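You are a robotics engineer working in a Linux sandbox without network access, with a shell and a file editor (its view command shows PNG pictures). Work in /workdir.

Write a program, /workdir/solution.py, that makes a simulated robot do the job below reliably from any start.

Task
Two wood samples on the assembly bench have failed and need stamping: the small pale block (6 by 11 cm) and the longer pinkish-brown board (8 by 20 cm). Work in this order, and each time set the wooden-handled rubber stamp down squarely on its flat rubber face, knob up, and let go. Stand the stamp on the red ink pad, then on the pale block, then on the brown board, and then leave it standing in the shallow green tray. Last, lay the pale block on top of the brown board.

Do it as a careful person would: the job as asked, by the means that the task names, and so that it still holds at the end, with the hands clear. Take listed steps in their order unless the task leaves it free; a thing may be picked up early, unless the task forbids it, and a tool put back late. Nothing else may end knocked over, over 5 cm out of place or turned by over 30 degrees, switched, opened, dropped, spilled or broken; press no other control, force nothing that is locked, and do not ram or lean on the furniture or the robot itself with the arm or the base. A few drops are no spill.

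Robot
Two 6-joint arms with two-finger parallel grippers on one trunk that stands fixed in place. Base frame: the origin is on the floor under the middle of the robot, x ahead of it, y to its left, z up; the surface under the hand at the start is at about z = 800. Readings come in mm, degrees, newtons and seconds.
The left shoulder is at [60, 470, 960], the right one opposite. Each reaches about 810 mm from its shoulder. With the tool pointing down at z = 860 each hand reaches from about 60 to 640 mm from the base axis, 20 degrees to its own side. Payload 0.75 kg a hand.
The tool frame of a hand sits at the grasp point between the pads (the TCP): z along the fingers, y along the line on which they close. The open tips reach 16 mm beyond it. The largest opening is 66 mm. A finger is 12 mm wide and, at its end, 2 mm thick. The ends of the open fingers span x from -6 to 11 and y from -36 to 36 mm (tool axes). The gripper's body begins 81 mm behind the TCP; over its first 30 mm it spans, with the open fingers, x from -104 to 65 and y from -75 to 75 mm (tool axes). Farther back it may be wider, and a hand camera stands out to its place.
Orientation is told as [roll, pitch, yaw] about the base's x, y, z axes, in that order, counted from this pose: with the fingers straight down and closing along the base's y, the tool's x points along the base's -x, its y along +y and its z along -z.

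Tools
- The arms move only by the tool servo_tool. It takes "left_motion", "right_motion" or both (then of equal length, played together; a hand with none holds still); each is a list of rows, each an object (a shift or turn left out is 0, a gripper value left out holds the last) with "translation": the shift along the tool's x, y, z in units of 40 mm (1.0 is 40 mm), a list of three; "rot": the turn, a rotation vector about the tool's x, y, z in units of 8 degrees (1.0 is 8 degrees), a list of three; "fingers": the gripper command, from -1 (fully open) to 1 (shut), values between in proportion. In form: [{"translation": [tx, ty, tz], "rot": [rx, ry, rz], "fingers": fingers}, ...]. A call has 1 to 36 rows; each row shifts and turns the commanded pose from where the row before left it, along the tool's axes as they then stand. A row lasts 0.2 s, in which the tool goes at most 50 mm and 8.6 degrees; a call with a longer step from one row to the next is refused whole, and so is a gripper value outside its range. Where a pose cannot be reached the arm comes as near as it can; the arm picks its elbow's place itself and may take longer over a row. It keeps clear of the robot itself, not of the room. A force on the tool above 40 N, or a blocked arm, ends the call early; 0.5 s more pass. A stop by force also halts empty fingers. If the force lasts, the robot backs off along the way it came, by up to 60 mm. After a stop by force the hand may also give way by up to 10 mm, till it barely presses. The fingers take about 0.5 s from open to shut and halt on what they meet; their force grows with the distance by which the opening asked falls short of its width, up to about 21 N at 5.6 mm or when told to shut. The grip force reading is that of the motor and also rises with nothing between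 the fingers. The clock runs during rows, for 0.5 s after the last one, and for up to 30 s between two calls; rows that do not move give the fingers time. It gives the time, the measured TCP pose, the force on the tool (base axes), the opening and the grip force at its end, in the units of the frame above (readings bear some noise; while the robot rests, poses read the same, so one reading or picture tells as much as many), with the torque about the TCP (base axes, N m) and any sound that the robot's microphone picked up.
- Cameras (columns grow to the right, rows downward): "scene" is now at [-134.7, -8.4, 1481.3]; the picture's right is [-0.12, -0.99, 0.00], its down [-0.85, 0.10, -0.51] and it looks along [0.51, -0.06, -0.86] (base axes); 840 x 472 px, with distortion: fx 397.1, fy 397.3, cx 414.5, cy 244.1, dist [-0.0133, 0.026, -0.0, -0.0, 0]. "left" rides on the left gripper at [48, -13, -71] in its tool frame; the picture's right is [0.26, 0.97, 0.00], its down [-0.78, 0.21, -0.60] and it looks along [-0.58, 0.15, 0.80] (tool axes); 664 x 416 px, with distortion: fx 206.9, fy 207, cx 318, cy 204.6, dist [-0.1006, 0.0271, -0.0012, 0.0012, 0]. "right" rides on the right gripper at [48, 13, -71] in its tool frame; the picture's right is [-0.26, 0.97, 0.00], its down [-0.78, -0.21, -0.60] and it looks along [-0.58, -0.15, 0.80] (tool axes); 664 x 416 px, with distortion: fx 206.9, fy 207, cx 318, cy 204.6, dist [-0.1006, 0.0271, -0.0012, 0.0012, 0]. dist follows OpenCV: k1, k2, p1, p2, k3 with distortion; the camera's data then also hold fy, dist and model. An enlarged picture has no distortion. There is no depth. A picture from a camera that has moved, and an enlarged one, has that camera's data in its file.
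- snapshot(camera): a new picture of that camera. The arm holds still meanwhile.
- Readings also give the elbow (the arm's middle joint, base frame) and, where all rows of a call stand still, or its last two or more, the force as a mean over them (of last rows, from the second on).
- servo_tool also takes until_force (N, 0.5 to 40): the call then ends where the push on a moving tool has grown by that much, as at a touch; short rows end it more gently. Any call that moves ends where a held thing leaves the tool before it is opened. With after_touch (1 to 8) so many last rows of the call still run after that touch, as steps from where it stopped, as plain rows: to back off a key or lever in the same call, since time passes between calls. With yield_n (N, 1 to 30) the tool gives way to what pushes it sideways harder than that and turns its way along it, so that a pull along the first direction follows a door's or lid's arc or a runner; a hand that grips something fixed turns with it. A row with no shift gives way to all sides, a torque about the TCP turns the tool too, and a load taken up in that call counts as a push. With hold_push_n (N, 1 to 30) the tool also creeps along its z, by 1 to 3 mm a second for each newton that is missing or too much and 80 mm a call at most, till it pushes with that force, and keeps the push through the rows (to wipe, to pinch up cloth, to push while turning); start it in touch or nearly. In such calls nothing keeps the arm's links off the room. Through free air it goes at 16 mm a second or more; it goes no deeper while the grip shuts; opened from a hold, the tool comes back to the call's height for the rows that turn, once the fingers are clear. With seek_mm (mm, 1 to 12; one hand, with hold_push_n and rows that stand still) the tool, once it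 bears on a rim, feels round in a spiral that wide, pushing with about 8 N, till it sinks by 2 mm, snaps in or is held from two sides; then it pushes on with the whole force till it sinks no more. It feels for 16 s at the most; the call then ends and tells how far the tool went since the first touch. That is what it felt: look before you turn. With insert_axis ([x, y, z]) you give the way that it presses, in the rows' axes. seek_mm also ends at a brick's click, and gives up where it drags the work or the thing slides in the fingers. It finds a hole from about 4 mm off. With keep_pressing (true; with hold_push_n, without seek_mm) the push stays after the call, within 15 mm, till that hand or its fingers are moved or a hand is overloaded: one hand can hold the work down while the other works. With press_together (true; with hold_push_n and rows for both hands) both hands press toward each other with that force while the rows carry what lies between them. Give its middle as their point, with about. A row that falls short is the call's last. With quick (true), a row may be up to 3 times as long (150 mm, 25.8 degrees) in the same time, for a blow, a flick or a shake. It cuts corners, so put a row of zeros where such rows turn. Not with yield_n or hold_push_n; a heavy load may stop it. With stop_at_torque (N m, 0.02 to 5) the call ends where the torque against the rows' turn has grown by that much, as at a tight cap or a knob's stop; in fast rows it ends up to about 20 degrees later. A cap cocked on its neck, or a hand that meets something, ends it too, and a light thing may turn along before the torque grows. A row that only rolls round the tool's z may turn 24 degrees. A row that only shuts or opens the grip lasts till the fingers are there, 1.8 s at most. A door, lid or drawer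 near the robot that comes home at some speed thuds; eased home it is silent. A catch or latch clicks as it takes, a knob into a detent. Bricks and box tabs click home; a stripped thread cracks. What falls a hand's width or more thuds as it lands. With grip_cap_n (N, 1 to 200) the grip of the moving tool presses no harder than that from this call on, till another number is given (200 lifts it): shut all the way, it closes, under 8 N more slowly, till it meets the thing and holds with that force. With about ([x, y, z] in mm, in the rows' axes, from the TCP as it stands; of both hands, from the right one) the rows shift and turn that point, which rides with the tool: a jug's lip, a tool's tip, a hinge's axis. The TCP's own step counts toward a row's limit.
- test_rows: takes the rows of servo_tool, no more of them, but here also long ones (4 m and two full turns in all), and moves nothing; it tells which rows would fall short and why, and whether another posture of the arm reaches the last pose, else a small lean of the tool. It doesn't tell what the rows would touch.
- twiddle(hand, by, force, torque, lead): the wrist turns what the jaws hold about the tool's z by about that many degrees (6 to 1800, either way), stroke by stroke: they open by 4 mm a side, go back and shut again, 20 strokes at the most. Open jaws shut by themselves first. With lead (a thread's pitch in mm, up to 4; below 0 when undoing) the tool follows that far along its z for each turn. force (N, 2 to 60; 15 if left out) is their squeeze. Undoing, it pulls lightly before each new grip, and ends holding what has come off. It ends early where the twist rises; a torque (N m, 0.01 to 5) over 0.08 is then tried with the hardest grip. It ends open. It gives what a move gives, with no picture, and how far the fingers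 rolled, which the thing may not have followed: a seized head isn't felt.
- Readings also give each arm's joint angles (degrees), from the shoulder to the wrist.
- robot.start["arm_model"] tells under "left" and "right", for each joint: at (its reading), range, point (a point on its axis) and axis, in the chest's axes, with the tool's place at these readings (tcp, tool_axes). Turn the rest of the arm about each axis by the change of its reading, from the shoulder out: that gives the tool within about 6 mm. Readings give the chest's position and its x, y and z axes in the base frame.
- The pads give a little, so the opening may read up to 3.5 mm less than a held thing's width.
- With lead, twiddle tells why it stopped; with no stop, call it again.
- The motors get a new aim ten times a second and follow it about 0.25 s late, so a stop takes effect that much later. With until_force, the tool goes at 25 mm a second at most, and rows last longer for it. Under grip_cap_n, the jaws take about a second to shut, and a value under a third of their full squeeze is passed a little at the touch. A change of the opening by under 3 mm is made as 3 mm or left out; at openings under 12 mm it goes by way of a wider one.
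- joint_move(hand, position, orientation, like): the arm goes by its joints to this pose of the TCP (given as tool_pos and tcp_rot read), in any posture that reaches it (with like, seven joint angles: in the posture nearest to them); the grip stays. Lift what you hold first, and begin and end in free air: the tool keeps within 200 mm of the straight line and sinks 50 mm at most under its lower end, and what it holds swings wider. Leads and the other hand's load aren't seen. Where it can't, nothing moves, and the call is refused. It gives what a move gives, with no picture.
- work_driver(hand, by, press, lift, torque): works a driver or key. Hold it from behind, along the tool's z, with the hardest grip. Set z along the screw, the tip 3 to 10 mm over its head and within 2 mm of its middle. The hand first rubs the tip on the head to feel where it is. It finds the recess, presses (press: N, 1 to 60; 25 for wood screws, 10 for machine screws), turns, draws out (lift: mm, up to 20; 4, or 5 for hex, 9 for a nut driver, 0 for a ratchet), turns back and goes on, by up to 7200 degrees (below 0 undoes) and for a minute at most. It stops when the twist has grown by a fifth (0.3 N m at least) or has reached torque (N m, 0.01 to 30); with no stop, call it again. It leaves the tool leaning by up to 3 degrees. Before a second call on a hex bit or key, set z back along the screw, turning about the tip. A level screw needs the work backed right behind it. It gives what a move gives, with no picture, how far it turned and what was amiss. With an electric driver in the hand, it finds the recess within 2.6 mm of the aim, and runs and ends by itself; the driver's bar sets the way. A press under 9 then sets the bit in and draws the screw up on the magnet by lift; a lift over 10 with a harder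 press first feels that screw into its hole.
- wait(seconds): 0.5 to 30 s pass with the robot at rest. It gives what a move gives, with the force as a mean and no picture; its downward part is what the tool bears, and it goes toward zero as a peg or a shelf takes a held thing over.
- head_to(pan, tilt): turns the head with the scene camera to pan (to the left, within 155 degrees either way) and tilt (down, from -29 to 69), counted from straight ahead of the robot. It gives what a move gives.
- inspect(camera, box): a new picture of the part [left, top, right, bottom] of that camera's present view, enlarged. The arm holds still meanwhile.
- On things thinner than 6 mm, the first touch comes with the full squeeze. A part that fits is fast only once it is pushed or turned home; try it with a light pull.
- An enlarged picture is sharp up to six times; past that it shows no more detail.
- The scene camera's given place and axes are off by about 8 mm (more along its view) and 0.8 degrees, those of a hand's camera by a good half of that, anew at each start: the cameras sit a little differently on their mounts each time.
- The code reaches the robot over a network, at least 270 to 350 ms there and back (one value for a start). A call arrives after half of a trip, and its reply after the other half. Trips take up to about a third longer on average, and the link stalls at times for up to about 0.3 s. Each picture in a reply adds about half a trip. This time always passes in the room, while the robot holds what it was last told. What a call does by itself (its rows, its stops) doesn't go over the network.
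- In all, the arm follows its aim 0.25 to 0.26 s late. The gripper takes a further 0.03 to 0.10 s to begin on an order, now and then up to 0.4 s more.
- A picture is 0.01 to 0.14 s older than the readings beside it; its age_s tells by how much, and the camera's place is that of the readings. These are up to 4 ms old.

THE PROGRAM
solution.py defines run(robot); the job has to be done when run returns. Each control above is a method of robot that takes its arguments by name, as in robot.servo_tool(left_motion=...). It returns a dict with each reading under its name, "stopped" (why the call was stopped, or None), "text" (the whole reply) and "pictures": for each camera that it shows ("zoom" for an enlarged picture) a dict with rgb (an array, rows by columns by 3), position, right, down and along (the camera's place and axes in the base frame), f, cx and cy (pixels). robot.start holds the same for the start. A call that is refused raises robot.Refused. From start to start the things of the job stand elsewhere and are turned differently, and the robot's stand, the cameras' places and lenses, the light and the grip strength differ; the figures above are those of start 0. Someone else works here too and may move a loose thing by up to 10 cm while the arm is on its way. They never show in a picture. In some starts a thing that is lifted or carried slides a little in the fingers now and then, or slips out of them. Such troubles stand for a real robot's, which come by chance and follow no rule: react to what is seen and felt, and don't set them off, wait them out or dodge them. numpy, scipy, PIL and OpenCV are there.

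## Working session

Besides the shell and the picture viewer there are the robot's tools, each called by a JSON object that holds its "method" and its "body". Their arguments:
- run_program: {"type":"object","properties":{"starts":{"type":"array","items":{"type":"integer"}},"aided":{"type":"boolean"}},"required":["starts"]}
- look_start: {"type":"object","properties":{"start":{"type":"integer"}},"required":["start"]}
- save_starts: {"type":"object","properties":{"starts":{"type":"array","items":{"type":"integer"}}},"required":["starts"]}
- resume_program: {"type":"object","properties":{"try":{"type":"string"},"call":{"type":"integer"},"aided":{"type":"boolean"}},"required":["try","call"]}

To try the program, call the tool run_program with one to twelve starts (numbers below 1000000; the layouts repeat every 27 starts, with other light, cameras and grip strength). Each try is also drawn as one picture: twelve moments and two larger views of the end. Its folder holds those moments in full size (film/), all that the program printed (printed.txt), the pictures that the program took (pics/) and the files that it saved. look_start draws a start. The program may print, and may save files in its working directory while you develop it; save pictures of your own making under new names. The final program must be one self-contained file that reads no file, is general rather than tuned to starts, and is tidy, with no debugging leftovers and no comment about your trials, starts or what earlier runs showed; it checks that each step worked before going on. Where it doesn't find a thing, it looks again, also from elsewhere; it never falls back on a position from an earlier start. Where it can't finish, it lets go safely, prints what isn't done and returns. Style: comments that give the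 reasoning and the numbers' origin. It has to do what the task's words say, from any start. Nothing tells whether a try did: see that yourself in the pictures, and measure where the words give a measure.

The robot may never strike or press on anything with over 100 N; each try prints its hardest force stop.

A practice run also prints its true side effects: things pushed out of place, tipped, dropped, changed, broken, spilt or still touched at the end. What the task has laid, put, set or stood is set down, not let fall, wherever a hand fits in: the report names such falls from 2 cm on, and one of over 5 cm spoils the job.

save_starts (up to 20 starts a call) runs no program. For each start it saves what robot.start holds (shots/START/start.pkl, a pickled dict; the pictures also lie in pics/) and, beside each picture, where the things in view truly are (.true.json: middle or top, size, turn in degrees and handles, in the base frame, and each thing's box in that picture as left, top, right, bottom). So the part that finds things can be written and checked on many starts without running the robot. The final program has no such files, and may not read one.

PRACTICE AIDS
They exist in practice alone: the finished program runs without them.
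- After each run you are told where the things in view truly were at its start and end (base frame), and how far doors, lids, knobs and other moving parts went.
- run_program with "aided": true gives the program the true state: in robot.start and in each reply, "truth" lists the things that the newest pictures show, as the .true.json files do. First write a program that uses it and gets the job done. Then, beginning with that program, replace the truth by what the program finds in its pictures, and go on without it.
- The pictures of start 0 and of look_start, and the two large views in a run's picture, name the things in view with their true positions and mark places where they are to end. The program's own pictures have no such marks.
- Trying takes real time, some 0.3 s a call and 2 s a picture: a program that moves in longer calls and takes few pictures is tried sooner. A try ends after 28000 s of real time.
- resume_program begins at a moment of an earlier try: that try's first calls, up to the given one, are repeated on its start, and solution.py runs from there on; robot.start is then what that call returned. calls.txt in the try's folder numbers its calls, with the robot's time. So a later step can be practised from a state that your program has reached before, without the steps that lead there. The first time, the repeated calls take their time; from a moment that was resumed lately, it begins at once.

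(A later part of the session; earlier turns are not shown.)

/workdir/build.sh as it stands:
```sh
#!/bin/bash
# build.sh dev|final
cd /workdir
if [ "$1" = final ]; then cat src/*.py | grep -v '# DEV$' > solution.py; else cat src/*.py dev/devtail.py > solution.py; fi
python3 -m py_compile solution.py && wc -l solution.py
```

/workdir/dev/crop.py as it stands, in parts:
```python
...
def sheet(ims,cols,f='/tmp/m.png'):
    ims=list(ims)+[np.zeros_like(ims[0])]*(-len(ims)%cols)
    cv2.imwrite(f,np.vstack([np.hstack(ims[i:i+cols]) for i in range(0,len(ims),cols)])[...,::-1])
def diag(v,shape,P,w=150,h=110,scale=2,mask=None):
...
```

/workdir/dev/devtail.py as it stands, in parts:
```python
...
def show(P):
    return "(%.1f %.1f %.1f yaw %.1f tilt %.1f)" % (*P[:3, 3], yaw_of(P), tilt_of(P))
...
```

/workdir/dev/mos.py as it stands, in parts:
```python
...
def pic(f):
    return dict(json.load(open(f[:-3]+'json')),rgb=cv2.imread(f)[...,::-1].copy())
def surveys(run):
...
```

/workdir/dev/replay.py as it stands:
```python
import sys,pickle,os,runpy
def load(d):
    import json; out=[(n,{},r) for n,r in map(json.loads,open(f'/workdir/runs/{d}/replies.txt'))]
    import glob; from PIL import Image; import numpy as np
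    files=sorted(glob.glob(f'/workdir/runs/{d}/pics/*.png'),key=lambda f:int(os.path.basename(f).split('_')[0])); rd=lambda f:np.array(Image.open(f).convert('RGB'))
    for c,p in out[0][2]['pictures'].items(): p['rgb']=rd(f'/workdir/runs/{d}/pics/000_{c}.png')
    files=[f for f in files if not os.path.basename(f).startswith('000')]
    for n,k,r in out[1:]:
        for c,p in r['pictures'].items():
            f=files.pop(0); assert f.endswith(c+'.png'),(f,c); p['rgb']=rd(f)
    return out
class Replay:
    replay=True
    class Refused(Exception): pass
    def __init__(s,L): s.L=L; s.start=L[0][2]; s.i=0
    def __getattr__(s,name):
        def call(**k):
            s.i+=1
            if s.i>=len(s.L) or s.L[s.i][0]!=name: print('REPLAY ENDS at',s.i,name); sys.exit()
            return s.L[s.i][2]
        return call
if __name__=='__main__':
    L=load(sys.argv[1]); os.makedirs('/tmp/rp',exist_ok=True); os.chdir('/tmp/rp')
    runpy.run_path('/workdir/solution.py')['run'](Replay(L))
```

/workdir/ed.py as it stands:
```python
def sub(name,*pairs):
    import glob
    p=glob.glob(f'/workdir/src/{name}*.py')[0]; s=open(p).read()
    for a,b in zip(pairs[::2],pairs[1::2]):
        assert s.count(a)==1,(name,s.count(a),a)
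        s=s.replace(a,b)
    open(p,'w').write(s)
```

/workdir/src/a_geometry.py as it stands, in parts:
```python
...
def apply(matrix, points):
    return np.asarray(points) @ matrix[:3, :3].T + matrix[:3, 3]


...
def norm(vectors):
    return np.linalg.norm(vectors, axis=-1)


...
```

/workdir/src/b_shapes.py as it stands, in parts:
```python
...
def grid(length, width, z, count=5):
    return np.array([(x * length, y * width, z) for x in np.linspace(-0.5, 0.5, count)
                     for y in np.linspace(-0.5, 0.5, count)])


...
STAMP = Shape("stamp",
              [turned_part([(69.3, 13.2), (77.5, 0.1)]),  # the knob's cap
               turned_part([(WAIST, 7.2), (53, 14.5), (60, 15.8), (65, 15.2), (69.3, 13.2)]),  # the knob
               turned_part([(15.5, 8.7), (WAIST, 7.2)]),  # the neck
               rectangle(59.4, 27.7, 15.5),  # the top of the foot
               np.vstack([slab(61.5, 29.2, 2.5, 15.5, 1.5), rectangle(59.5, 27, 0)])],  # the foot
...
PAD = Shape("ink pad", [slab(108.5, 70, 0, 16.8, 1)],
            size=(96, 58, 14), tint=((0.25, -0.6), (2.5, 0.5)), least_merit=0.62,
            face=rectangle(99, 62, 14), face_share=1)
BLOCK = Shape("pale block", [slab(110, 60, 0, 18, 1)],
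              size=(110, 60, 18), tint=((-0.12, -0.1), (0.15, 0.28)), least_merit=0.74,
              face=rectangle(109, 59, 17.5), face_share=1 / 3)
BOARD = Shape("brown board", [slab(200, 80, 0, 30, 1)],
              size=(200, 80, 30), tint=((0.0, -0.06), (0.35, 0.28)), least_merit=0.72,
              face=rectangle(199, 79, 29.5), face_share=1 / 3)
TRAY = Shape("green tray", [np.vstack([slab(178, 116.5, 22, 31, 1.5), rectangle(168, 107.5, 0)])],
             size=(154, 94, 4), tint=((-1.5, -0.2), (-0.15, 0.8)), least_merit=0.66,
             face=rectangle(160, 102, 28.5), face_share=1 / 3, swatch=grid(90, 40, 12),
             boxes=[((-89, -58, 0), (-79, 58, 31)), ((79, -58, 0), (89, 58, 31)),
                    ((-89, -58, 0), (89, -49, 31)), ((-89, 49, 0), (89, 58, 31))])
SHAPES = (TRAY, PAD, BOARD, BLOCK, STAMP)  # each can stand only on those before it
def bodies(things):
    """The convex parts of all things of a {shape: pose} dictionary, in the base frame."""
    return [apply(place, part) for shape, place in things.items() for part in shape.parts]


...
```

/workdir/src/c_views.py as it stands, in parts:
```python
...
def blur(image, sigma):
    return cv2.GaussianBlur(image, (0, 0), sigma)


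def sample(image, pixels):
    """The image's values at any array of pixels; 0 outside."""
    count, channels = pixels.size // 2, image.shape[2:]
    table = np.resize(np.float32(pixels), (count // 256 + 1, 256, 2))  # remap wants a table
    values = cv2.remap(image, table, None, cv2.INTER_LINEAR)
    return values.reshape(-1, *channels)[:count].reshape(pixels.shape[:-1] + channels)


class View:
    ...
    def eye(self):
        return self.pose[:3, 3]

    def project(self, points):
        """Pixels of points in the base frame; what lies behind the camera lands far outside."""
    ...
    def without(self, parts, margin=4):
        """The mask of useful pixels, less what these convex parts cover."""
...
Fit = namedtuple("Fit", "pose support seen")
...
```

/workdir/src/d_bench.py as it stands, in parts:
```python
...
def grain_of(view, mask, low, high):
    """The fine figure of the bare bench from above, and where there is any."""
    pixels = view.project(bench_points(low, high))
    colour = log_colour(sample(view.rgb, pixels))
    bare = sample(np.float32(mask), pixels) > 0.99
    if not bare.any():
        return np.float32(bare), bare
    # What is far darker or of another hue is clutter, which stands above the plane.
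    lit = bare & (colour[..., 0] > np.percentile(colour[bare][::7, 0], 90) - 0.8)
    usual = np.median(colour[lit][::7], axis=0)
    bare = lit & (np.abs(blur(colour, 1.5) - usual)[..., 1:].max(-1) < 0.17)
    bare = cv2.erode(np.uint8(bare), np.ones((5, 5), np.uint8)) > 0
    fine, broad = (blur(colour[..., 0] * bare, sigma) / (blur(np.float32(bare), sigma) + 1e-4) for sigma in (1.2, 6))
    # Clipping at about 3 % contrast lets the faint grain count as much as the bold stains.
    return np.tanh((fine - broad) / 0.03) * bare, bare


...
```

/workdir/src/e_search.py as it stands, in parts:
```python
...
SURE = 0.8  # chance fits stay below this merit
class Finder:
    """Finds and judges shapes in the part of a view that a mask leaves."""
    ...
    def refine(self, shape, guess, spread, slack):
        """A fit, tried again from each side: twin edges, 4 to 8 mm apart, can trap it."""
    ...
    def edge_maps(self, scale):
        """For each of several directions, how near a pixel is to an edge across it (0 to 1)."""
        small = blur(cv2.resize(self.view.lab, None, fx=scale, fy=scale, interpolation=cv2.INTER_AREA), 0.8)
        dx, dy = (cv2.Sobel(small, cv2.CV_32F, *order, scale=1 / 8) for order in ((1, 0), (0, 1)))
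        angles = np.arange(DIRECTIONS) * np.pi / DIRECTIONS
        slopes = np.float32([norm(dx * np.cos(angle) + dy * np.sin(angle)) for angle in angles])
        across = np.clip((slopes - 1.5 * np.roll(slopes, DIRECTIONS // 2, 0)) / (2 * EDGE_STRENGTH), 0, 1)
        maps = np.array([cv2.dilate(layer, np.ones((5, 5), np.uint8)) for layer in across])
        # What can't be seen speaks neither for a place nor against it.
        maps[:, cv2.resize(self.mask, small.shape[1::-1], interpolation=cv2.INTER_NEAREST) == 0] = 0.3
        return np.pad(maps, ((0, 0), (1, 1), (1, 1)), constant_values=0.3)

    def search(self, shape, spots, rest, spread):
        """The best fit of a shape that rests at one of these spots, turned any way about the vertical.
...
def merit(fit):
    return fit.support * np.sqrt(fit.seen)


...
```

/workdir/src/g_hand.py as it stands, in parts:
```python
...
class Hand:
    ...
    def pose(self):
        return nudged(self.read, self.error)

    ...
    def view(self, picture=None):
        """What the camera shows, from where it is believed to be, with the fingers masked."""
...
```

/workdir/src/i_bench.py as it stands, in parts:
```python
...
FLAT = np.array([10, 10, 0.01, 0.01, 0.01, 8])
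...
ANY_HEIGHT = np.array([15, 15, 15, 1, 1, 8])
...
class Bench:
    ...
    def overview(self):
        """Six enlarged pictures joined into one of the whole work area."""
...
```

View /tmp/m.png

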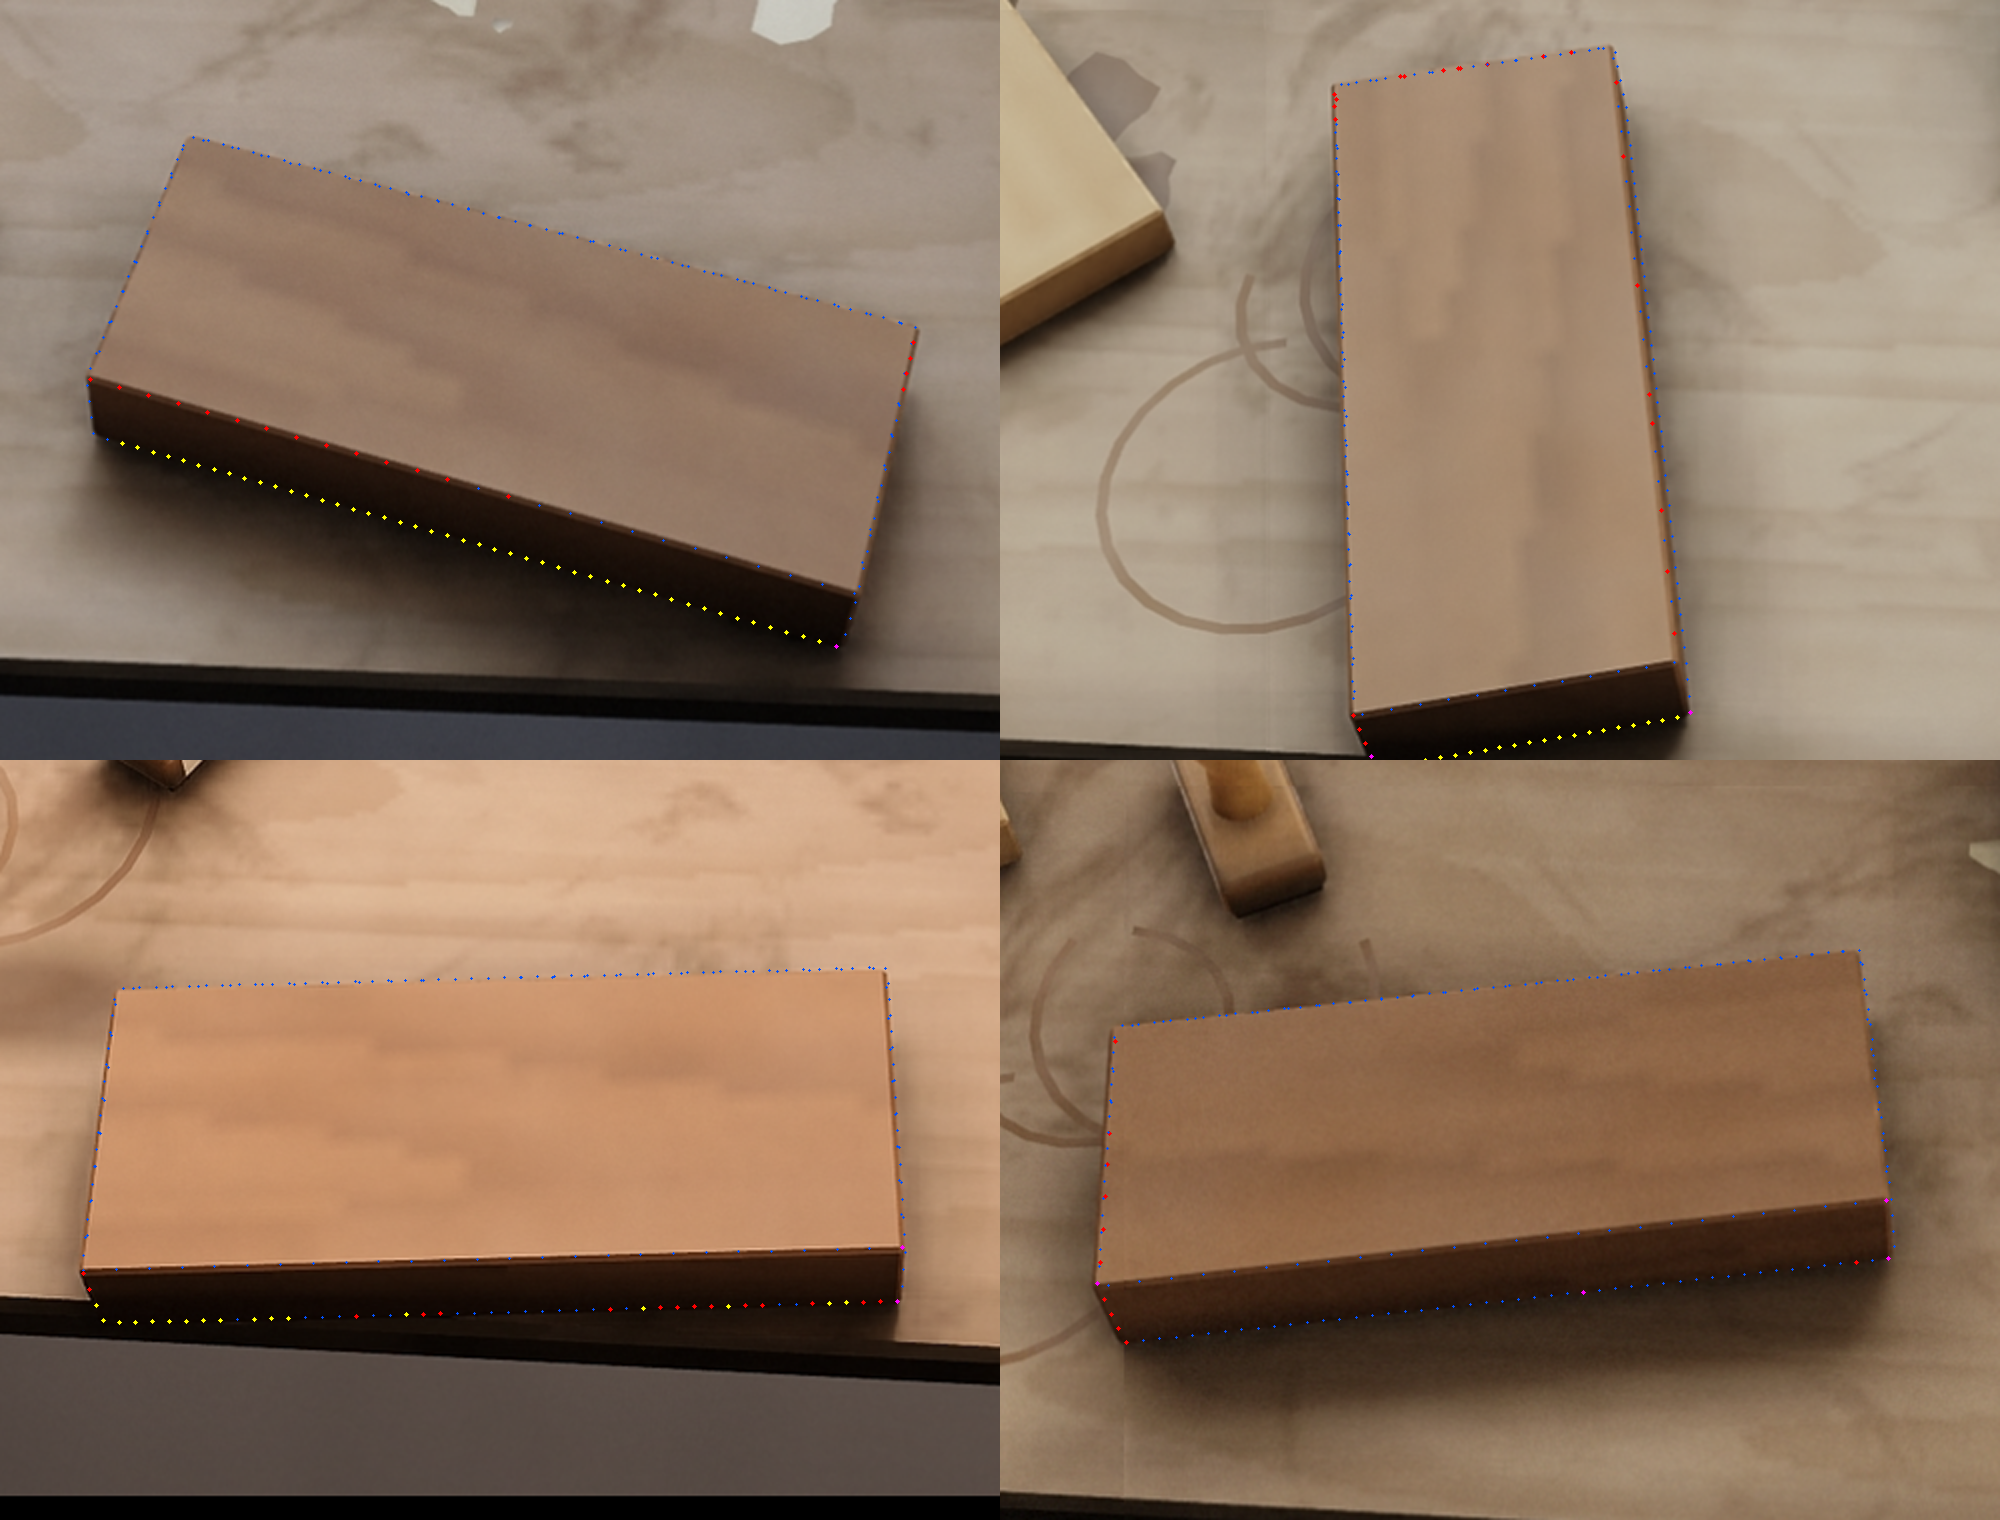

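```bash
cd /workdir && python3 - <<'E'
from ed import sub
sub('e_', """        self.smooth = blur(view.rgb, 1.5)
""", """        self.smooth = blur(view.rgb, 1.5)
        # A thing's side and its shadow merge where both are under a third as light as the bench.
        self.lit = mask & (cv2.dilate(view.lab[..., 0], np.ones((9, 9), np.uint8)) > 20)
""", "guess, spread, reaches, self.mask)", "guess, spread, reaches, self.lit)")
sub('i_', '''        """Looks for the thing where it last was, then round there, then anywhere; True if it is found."""
        last = self.things.pop(shape, self.lost.get(shape))
        fit = Fit(np.eye(4), 0.0, 0.0) if last is None else self.fit(view, shape, last, spread)
        if last is not None and merit(fit) < SURE:  # things are moved by 10 cm at most
            fit = max(fit, self.search(view, shape, spread, last[:3, 3], 130), key=merit)
        if merit(fit) < shape.least_merit:
            fit = self.search(view, shape, spread, 0, np.inf)
        log("survey", shape, show(fit.pose), f"{fit.support:.2f} {fit.seen:.2f}")  # DEV
        self.lost[shape] = last
        if merit(fit) >= shape.least_merit:
            self.things[shape] = fit.pose
        return shape in self.things
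''', '''        """Looks for the thing where it last was, then round there, then anywhere; True if it is found."""
        last = self.lost[shape] = self.things.pop(shape, self.lost.get(shape))
        if last is not None:
            fit = self.fit(view, shape, last, spread)
            if merit(fit) < SURE:  # things are moved by 10 cm at most
                fit = max(fit, self.search(view, shape, spread, last[:3, 3], 130), key=merit)
            stayed = norm(fit.pose[:3, 3] - last[:3, 3]) < 5  # which speaks against a chance fit
            log("survey", shape, show(fit.pose), f"{fit.support:.2f} {fit.seen:.2f}")  # DEV
            if merit(fit) >= shape.least_merit - 0.12 * stayed:
                self.things[shape] = fit.pose
        if shape not in self.things and (last is None or shape in CARRIED):
            fit = self.search(view, shape, spread, 0, np.inf)
            log("survey", shape, show(fit.pose), f"{fit.support:.2f} {fit.seen:.2f}")  # DEV
            if merit(fit) >= shape.least_merit:
                self.things[shape] = fit.pose
        return shape in self.things
''', "            if shape is STAMP or shape is BLOCK:\n", "            if shape in CARRIED:\n")
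sub('b_', """# each can stand only on those before it
""", """# each can stand only on those before it
CARRIED = (BLOCK, STAMP)
""")
print('ok')
E
./build.sh dev; cd dev; cat > chance.py <<'E'
# true merits (at the logged pose) against the best chance fit (true thing masked) in the surveys of runs
exec(open('/workdir/dev/mos.py').read())
def log(*a): pass
for run in sys.argv[1:]:
    S=surveys(run); t=time.time(); out=[]
    lo={sh:(9,) for sh in SHAPES}
    T0=S[0][1]
    for v,T in S[:6]:
        for sh in SHAPES:
            b=Bench(None); b.things=dict(T); b.things[BOARD]=T0[BOARD]; P=b.things.pop(sh)
            f=b.fit(v,sh,P,FLAT); lo[sh]=min(lo[sh],(merit(f),f.support,f.seen))
    v,T=S[0]; clear=v.clear
    for sh in reversed(SHAPES):
        b=Bench(None); b.things=dict(T); P=b.things.pop(sh)
        v.clear=clear; v.clear=v.without(bodies({sh:P}),8)
        f=b.search(v,sh,FLAT,0,np.inf)
        out.append('%s %.2f(%.2f) vs %.2f'%(sh.name[-5:],lo[sh][0],lo[sh][1],merit(f)))
    print(run[-3:],' | '.join(out),'%.0fs'%(time.time()-t),flush=True)
E
(timeout 570 python3 chance.py 016_start12{1,2,3,4,5,6} > /tmp/c0.txt 2>&1 & timeout 570 python3 chance.py 016_start1{29,30,31,32,33,34} > /tmp/c1.txt 2>&1; wait); cat /tmp/c0.txt /tmp/c1.txt
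```

```text
ok
1510 solution.py
121 stamp 0.84(0.90) vs 0.40 | block 0.84(0.96) vs 0.63 | board 0.70(0.98) vs 0.64 | k pad 0.81(0.96) vs 0.30 |  tray 0.66(0.73) vs 0.38 45s
122 stamp 0.78(0.85) vs 0.36 | block 0.85(0.98) vs 0.65 | board 0.95(1.00) vs 0.58 | k pad 0.85(0.97) vs 0.38 |  tray 0.74(0.85) vs 0.25 48s
123 stamp 0.88(0.88) vs 0.47 | block 0.87(0.98) vs 0.61 | board 0.75(0.95) vs 0.58 | k pad 0.87(0.96) vs 0.39 |  tray 0.85(0.88) vs 0.28 44s
124 stamp 0.84(0.84) vs 0.39 | block 0.88(0.94) vs 0.65 | board 0.90(0.98) vs 0.49 | k pad 0.86(0.97) vs 0.40 |  tray 0.76(0.82) vs 0.28 44s
125 stamp 0.84(0.90) vs 0.44 | block 0.91(0.98) vs 0.64 | board 0.95(1.00) vs 0.67 | k pad 0.89(0.97) vs 0.32 |  tray 0.94(0.95) vs 0.24 42s
126 stamp 0.83(0.90) vs 0.40 | block 0.88(0.98) vs 0.61 | board 0.71(0.95) vs 0.59 | k pad 0.83(0.95) vs 0.34 |  tray 0.76(0.84) vs 0.37 42s
129 stamp 0.91(0.91) vs 0.48 | block 0.87(0.97) vs 0.68 | board 0.95(0.99) vs 0.53 | k pad 0.88(0.96) vs 0.36 |  tray 0.89(0.89) vs 0.30 46s
130 stamp 0.83(0.89) vs 0.40 | block 0.89(0.95) vs 0.71 | board 0.73(0.97) vs 0.49 | k pad 0.83(0.96) vs 0.26 |  tray 0.79(0.86) vs 0.20 47s
131 stamp 0.88(0.96) vs 0.33 | block 0.87(0.96) vs 0.71 | board 0.74(0.99) vs 0.66 | k pad 0.91(0.97) vs 0.29 |  tray 0.81(0.82) vs 0.32 44s
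132 stamp 0.88(0.88) vs 0.34 | block 0.84(0.96) vs 0.67 | board 0.84(1.00) vs 0.60 | k pad 0.89(0.96) vs 0.27 |  tray 0.88(0.93) vs 0.24 46s
133 stamp 0.90(0.90) vs 0.42 | block 0.90(0.96) vs 0.64 | board 0.94(0.99) vs 0.45 | k pad 0.85(0.97) vs 0.34 |  tray 0.91(0.91) vs 0.25 42s
134 stamp 0.92(0.92) vs 0.43 | block 0.86(0.91) vs 0.61 | board 0.97(0.97) vs 0.72 | k pad 0.90(0.97) vs 0.31 |  tray 0.85(0.85) vs 0.20 41s
```

```bash
cd /workdir/dev; cat > chance1.py <<'E'
# first survey with free height: best fit against the next best elsewhere
exec(open('/workdir/dev/mos.py').read())
def log(*a): pass
def first(run):
    F=sorted([f for f in glob.glob(f'/workdir/runs/{run}/pics/*zoom.png')],key=lambda f:int(os.path.basename(f).split('_')[0]))
    b=Bench(None); it=iter(F[:6]); b.enlarged=lambda m:pic(next(it))
    return b,b.overview()
for run in sys.argv[1:]:
    b,v=first(run); out=[]; t=time.time(); clear=v.clear
    for sh in (STAMP,BLOCK,BOARD):
        v.clear=clear; f=b.search(v,sh,ANY_HEIGHT,0,np.inf); g=f
        if sh is not STAMP:
            v.clear=v.without(bodies({sh:f.pose}),8); g=b.search(v,sh,ANY_HEIGHT,0,np.inf)
            out.append('%s %.2f(%.2f) vs %.2f(%.2f) %s'%(sh.name[-5:],merit(f),f.support,merit(g),g.support,g.pose[:3,3].round()))
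        b.things[sh]=f.pose
    print(run[-3:],' | '.join(out),'%.0fs'%(time.time()-t),flush=True)
E
(timeout 570 python3 chance1.py 016_start12{1,2,3,4,5,6} 015_start11{3,4,5,6} > /tmp/c0.txt 2>&1 & timeout 570 python3 chance1.py 016_start1{29,30,31,32,33,34} 015_start1{17,18,19,20} > /tmp/c1.txt 2>&1; wait); cat /tmp/c0.txt /tmp/c1.txt; grep "survey green" ../runs/016_start121/log.txt | head -7
```

```text
121 block 0.92(0.97) vs 0.65(0.67) [ 548. -404.  819.] | board 0.87(0.99) vs 0.56(0.57) [ 538. -504.  814.] 41s
122 block 0.98(0.98) vs 0.62(0.65) [ 564. -449.  819.] | board 0.95(1.00) vs 0.82(0.82) [ 571. -532.  770.] 43s
123 block 0.97(0.97) vs 0.67(0.67) [ 463. -392.  821.] | board 0.91(1.00) vs 0.70(0.70) [ 611. -501.  800.] 42s
124 block 0.98(0.98) vs 0.67(0.68) [ 535. -493.  817.] | board 0.92(0.98) vs 0.59(0.71) [ 500. -439.  819.] 44s
125 block 0.98(0.98) vs 0.66(0.67) [ 497. -489.  822.] | board 0.95(1.00) vs 0.65(0.67) [ 526. -457.  798.] 44s
126 block 0.99(0.99) vs 0.63(0.67) [ 580. -389.  780.] | board 0.87(0.99) vs 0.61(0.61) [ 494. -434.  801.] 42s
113 block 0.95(0.99) vs 0.64(0.66) [ 595. -453.  812.] | board 0.89(1.00) vs 0.59(0.59) [ 535. -489.  816.] 43s
114 block 1.00(1.00) vs 0.62(0.64) [ 594. -428.  782.] | board 0.94(0.99) vs 0.63(0.63) [ 528. -446.  830.] 42s
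115 block 0.94(0.99) vs 0.65(0.66) [ 521. -414.  827.] | board 0.89(0.99) vs 0.77(0.77) [ 604. -473.  808.] 43s
116 block 0.97(0.97) vs 0.66(0.66) [ 525. -440.  821.] | board 0.86(0.96) vs 0.58(0.58) [ 462. -387.  820.] 48s
129 block 0.98(0.98) vs 0.60(0.61) [ 539. -484.  808.] | board 0.94(0.98) vs 0.53(0.53) [ 504. -530.  791.] 44s
130 block 0.96(0.96) vs 0.67(0.67) [ 548. -380.  809.] | board 0.86(0.98) vs 0.67(0.68) [ 661. -519.  796.] 43s
131 block 0.93(0.97) vs 0.63(0.66) [ 551. -360.  830.] | board 0.86(0.98) vs 0.80(0.80) [ 548. -427.  786.] 42s
132 block 0.93(0.97) vs 0.68(0.71) [ 641. -371.  791.] | board 0.88(1.00) vs 0.84(0.84) [ 613. -443.  769.] 45s
133 block 0.97(0.97) vs 0.64(0.65) [ 540. -298.  829.] | board 0.95(0.99) vs 0.79(0.79) [ 540. -362.  780.] 43s
134 block 0.99(0.99) vs 0.68(0.68) [ 476. -403.  818.] | board 1.00(1.00) vs 0.74(0.74) [ 616. -449.  806.] 43s
117 block 0.89(0.97) vs 0.69(0.70) [ 544. -453.  820.] | board 0.94(0.99) vs 0.66(0.66) [ 526. -400.  822.] 43s
118 block 0.98(0.98) vs 0.65(0.65) [ 602. -491.  819.] | board 0.90(0.99) vs 0.76(0.76) [ 691. -461.  801.] 42s
119 block 0.96(0.98) vs 0.60(0.62) [ 566. -422.  817.] | board 0.94(0.99) vs 0.79(0.79) [ 554. -493.  786.] 43s
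120 block 0.90(0.97) vs 0.67(0.70) [ 500. -409.  825.] | board 0.93(0.98) vs 0.63(0.73) [ 532. -467.  798.] 47s
survey green tray (596.4 -57.5 804.6 yaw 89.9 tilt 1.0) 0.83 1.00
survey green tray (603.2 -56.2 800.0 yaw 90.2 tilt 0.0) 0.80 1.00
survey green tray (603.3 -56.1 800.0 yaw 90.2 tilt 0.0) 0.80 1.00
survey green tray (603.3 -56.1 800.0 yaw 90.2 tilt 0.0) 0.80 1.00
survey green tray (603.2 -56.3 800.0 yaw 90.2 tilt 0.0) 0.82 1.00
survey green tray (603.3 -56.3 800.0 yaw 90.3 tilt 0.0) 0.85 0.94
survey green tray (603.3 -56.5 800.0 yaw 90.2 tilt 0.0) 0.87 0.94
```

```bash
cd /workdir && python3 - <<'E'
from ed import sub
sub('e_', """        self.smooth = blur(view.rgb, 1.5)
""", """        self.smooth = blur(view.rgb, 1.5)
        # Wood's figure and soft shadows change the lightness by less than 10 within five pixels.
        self.edgy = mask & (cv2.morphologyEx(view.lab[..., 0], cv2.MORPH_GRADIENT, np.ones((5, 5), np.uint8)) > 10)
""", """        return found._replace(support=found.support * min(1, 0.4 + coloured))
""", """        support = found.support * min(1, 0.4 + coloured)
        if shape in SAMPLES:  # a row of rods may have a sample's outline, but not its plain face
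            face = grid(*0.8 * shape.size[:2], shape.size[2], 12)
            support -= sample(self.edgy, self.view.project(apply(found.pose, face))).mean()
        return found._replace(support=support)
""")
sub('b_', """CARRIED = (BLOCK, STAMP)
""", """SAMPLES, CARRIED = (BOARD, BLOCK), (BLOCK, STAMP)
""")
sub('i_', "for shape in {BOARD, BLOCK} & set(self.things):", "for shape in set(SAMPLES) & set(self.things):")
print('ok')
E
./build.sh dev; cd dev; (timeout 570 python3 chance1.py 016_start12{1,2,3} 015_start115 016_start13{1,2} > /tmp/c0.txt 2>&1 & timeout 570 python3 chance1.py 016_start1{33,34} 015_start1{17,18,19,20} > /tmp/c1.txt 2>&1; wait); cat /tmp/c0.txt /tmp/c1.txt
```

```text
ok
1516 solution.py
121 block 0.92(0.97) vs 0.46(0.47) [ 548. -404.  819.] | board 0.87(0.99) vs 0.40(0.41) [ 538. -504.  814.] 44s
122 block 0.98(0.98) vs 0.41(0.48) [ 583. -449.  807.] | board 0.95(1.00) vs 0.60(0.63) [ 558. -530.  781.] 43s
123 block 0.97(0.97) vs 0.59(0.60) [ 463. -392.  821.] | board 0.91(1.00) vs 0.63(0.63) [ 611. -501.  800.] 44s
115 block 0.94(0.99) vs 0.62(0.66) [190.  79. 845.] | board 0.89(0.99) vs 0.69(0.69) [ 604. -473.  808.] 44s
131 block 0.93(0.97) vs 0.41(0.42) [ 559. -371.  817.] | board 0.86(0.98) vs 0.63(0.64) [ 607. -450.  779.] 45s
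132 block 0.93(0.97) vs 0.51(0.52) [ 557. -461.  815.] | board 0.88(1.00) vs 0.66(0.66) [ 613. -443.  769.] 45s
133 block 0.97(0.97) vs 0.40(0.40) [ 485. -309.  808.] | board 0.95(0.99) vs 0.55(0.55) [ 540. -362.  780.] 44s
134 block 0.99(0.99) vs 0.43(0.43) [ 538. -490.  820.] | board 1.00(1.00) vs 0.65(0.65) [ 616. -449.  806.] 44s
117 block 0.89(0.97) vs 0.59(0.59) [201. 112. 847.] | board 0.94(0.99) vs 0.41(0.41) [ 526. -400.  822.] 45s
118 block 0.98(0.98) vs 0.50(0.50) [ 633. -488.  818.] | board 0.90(0.99) vs 0.68(0.68) [ 690. -454.  802.] 44s
119 block 0.96(0.98) vs 0.40(0.41) [ 566. -422.  817.] | board 0.94(0.99) vs 0.61(0.62) [ 553. -473.  787.] 46s
120 block 0.90(0.97) vs 0.45(0.46) [ 565. -509.  810.] | board 0.93(0.98) vs 0.47(0.55) [ 532. -467.  798.] 43s
```

```bash
cd /workdir/dev; sed -i "s#os.makedirs('/tmp/rp',exist_ok=True); os.chdir('/tmp/rp')#d='/tmp/rp/'+sys.argv[1][-3:]; os.makedirs(d,exist_ok=True); os.chdir(d)#" replay.py
cat > stats.sh <<'E'
# stats.sh dir...: least merits in a log
for d in "$@"; do echo -n "${d: -3}: "; for t in stamp pale brown ink green; do grep "^survey $t" $d/log.txt | tail -n +2 | awk '{m=$(NF-1)*sqrt($NF); if(NR==1||m<lo)lo=m} END{printf "%.2f ",lo}'; done; echo -n "chk"; grep -E 'check' $d/log.txt | awk '{printf " %d/%d",$(NF-1)*100,$NF*100}'; grep -E ' (sight|held)' $d/log.txt | awk '/sight stamp/{m=$(NF-1); if(!a||m<a)a=m} /held stamp/{m=$(NF-2); if(!b||m<b)b=m} /sight pale/{m=$(NF-1); if(!c||m<c)c=m} /held pale/{m=$(NF-2); if(!e||m<e)e=m} END{print " stamp",a,b,"block",c,e}'; done
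E
( for s in 121 122 123 124 125 126; do python3 replay.py 016_start$s; done > /tmp/r0.txt 2>&1 & for s in 129 130 131 132 133 134; do python3 replay.py 016_start$s; done > /tmp/r1.txt 2>&1; wait); cat /tmp/r0.txt /tmp/r1.txt; bash stats.sh /tmp/rp/1{21,22,23,24,25,26,29,30,31,32,33,34}
```

```text
REPLAY ENDS at 127 servo_tool
Not done: stamp on green tray
Not done: pale block on brown board
REPLAY ENDS at 130 snapshot
REPLAY ENDS at 116 snapshot
Not done: stamp on green tray
Not done: pale block on brown board
REPLAY ENDS at 117 servo_tool
REPLAY ENDS at 127 snapshot
Not done: stamp on green tray
Not done: pale block on brown board
REPLAY ENDS at 128 servo_tool
REPLAY ENDS at 102 servo_tool
Not done: stamp on brown board
Not done: stamp on green tray
Not done: pale block on brown board
REPLAY ENDS at 105 snapshot
REPLAY ENDS at 92 servo_tool
Not done: stamp on brown board
Not done: stamp on green tray
Not done: pale block on brown board
REPLAY ENDS at 96 servo_tool
REPLAY ENDS at 52 servo_tool
Not done: stamp on pale block
Not done: stamp on brown board
Not done: stamp on green tray
Not done: pale block on brown board
REPLAY ENDS at 56 servo_tool
REPLAY ENDS at 125 snapshot
Not done: stamp on green tray
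Not done: pale block on brown board
REPLAY ENDS at 126 servo_tool
121: 0.87 0.81 0.84 0.81 0.66 chk 95/56 95/53 96/30 91/13 99/44 99/39 77/50 stamp 0.86 0.88 block  
122: 0.78 0.72 0.94 0.85 0.73 chk 95/70 96/51 98/42 92/23 99/34 98/31 87/69 82/51 98/23 98/18 stamp 0.85 0.87 block 0.92 0.82
123: 0.89 0.78 0.78 0.87 0.89 chk 96/75 96/71 95/78 90/80 100/51 100/49 88/68 93/53 100/38 99/36 stamp 0.86 0.90 block 0.98 0.88
124: 0.90 0.79 0.93 0.87 0.76 chk 97/75 96/70 95/88 86/76 97/47 98/42 stamp 0.87 0.86 block  
125: 0.91 0.85 0.95 0.89 0.93 chk 97/76 98/70 91/75 92/84 100/45 100/43 stamp 0.83 0.83 block  
126: 0.83 0.86 0.63 0.83 0.77 chk 94/75 97/76 98/75 96/68 97/40 96/35 92/53 91/36 93/28 92/27 stamp 0.85 0.82 block 0.98 0.99
129: 0.93 0.74 0.96 0.89 0.97 chk 97/77 97/62 97/72 83/61 98/44 stamp 0.92 0.79 block  
130: 0.91 0.87 0.86 0.84 0.79 chk 94/75 97/50 95/88 96/78 stamp 0.80 0.83 block  
131: 0.90 0.92 0.87 0.91 0.81 chk 98/80 99/65 stamp 0.85 0.89 block  
132: 0.88 0.78 0.84 0.90 0.88 chk 95/45 93/12 96/22 86/9 99/67 99/66 stamp 0.83 0.86 block  
133: 0.90 0.81 0.93 0.85 0.91 chk 97/75 97/60 96/61 94/43 100/46 99/43 89/80 83/64 96/31 100/28 stamp 0.90 0.84 block 0.95 0.87
134: 0.92 0.89 0.92 0.90 0.88 chk 99/61 98/45 95/36 96/23 99/56 98/50 90/80 85/67 99/36 98/32 stamp 0.82 0.86 block 0.90 0.82
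```

```bash
cd /workdir && python3 - <<'E'
from ed import sub
sub('e_', """        # Wood's figure and soft shadows change the lightness by less than 10 within five pixels.
        self.edgy = mask & (cv2.morphologyEx(view.lab[..., 0], cv2.MORPH_GRADIENT, np.ones((5, 5), np.uint8)) > 10)
        # A thing's side and its shadow merge where both are under a third as light as the bench.
        self.lit = mask & (cv2.dilate(view.lab[..., 0], np.ones((9, 9), np.uint8)) > 20)
""", """        lightness = view.lab[..., 0]
        # A thing's side and its shadow merge where both are under a third as light as the bench.
        self.lit = mask & (cv2.dilate(lightness, square(9)) > 20)
        # Wood's figure changes the lightness by less than 10; so do shadows, but right beside a thing.
        self.edgy = cv2.erode(mask, square(25)) & (cv2.morphologyEx(lightness, cv2.MORPH_GRADIENT, square(5)) > 10)
""", "cv2.dilate(layer, np.ones((5, 5), np.uint8))", "cv2.dilate(layer, square(5))")
sub('d_', "cv2.erode(np.uint8(bare), np.ones((5, 5), np.uint8))", "cv2.erode(np.uint8(bare), square(5))")
sub('c_', """def sample(image, pixels):""", """def square(side):
    return np.ones((side, side), np.uint8)


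def sample(image, pixels):""")
s=open('src/i_bench.py').read()
a=s.index('        last = self.lost[shape] = '); b=s.index('        return shape in self.things\n')
s=s[:a]+'''        last = self.lost[shape] = self.things.pop(shape, self.lost.get(shape))
        fit = Fit(np.eye(4), 0.0, 0.0)
        if last is not None:
            fit = self.fit(view, shape, last, spread)
            if fit.seen > 0.25 and norm(fit.pose[:3, 3] - last[:3, 3]) < 5:
                fit = fit._replace(seen=1.0)  # just where it was, what is hidden isn't held against it
            if merit(fit) < SURE:  # things are moved by 10 cm at most
                fit = max(fit, self.search(view, shape, spread, last[:3, 3], 130), key=merit)
        if merit(fit) < shape.least_merit and (last is None or shape in CARRIED):
            fit = self.search(view, shape, spread, 0, np.inf)
        log("survey", shape, show(fit.pose), f"{fit.support:.2f} {fit.seen:.2f}")  # DEV
        if merit(fit) >= shape.least_merit:
            self.things[shape] = fit.pose
'''+s[b:]
s=s.replace('"""Looks for the thing where it last was, then round there, then anywhere; True if it is found."""','"""Looks for the thing where it last was, then round there, then wherever it may be; True if found."""')
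open('src/i_bench.py','w').write(s)
sub('b_', "(2.5, 0.5)), least_merit=0.62", "(2.5, 0.5)), least_merit=0.6", "(0.15, 0.28)), least_merit=0.74", "(0.15, 0.28)), least_merit=0.72", "(-0.15, 0.8)), least_merit=0.66", "(-0.15, 0.8)), least_merit=0.56")
print('ok')
E
./build.sh dev; cd dev; ( for s in 121 122 123 126; do python3 replay.py 016_start$s; done > /tmp/r0.txt 2>&1 & for s in 129 132 133 134; do python3 replay.py 016_start$s; done > /tmp/r1.txt 2>&1; wait); grep REPLAY /tmp/r0.txt /tmp/r1.txt; bash stats.sh /tmp/rp/1{21,22,23,26,29,32,33,34}
```

```text
ok
1520 solution.py
/tmp/r0.txt:REPLAY ENDS at 127 servo_tool
/tmp/r0.txt:REPLAY ENDS at 130 snapshot
/tmp/r0.txt:REPLAY ENDS at 84 servo_tool
/tmp/r0.txt:REPLAY ENDS at 87 servo_tool
/tmp/r1.txt:REPLAY ENDS at 102 servo_tool
/tmp/r1.txt:REPLAY ENDS at 105 snapshot
/tmp/r1.txt:REPLAY ENDS at 125 snapshot
/tmp/r1.txt:REPLAY ENDS at 126 servo_tool
121: 0.93 0.91 0.88 0.96 0.67 chk 95/56 95/53 96/30 91/13 99/44 99/39 78/50 stamp 0.86 0.87 block  
122: 0.85 0.97 0.95 0.97 0.76 chk 95/70 96/51 98/42 93/23 99/34 99/31 87/69 82/51 98/23 98/18 stamp 0.85 0.87 block 0.92 0.82
123: 0.89 0.97 0.91 0.96 0.89 chk 96/75 96/71 97/78 98/80 100/51 100/49 88/68 93/53 100/38 99/36 stamp 0.86 0.90 block 0.98 0.89
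126: 0.84 0.98 0.85 0.95 0.77 chk 94/75 97/76 98/75 98/68 stamp 0.83 0.82 block  
129: 0.93 0.98 0.96 0.96 0.97 chk 97/77 97/62 97/72 95/61 100/44 stamp 0.92 0.79 block  
132: 0.88 0.94 0.88 0.97 0.88 chk 95/45 93/12 96/22 86/9 99/67 99/66 stamp 0.83 0.86 block  
133: 0.90 0.97 0.95 0.98 0.91 chk 97/75 97/60 96/61 97/43 100/46 100/43 89/80 83/64 96/31 100/28 stamp 0.90 0.84 block 0.95 0.87
134: 0.92 0.97 0.92 0.97 0.88 chk 99/61 98/45 95/36 96/23 99/56 99/50 90/80 85/67 99/36 99/32 stamp 0.82 0.86 block 0.90 0.82
```

```bash
cd /workdir/dev && cat > /tmp/t3.py <<'E'
exec(open('/workdir/dev/mos.py').read())
ims=[]
for run in ('016_start121','016_start122','016_start126','016_start130'):
    v,T=surveys(run)[0]; P=Finder(v,v.clear).refine(TRAY,T[TRAY],FLAT,4); print(P.support,P.seen); P=P.pose
    ims.append(diag(v,TRAY,P,w=165,h=125,scale=3))
sheet(ims,2)
E
python3 /tmp/t3.py
```

```text
0.7333333333333333 0.8125
0.8549222797927462 0.8041666666666667
0.8383838383838383 0.825
0.8689320388349514 0.8583333333333333
```

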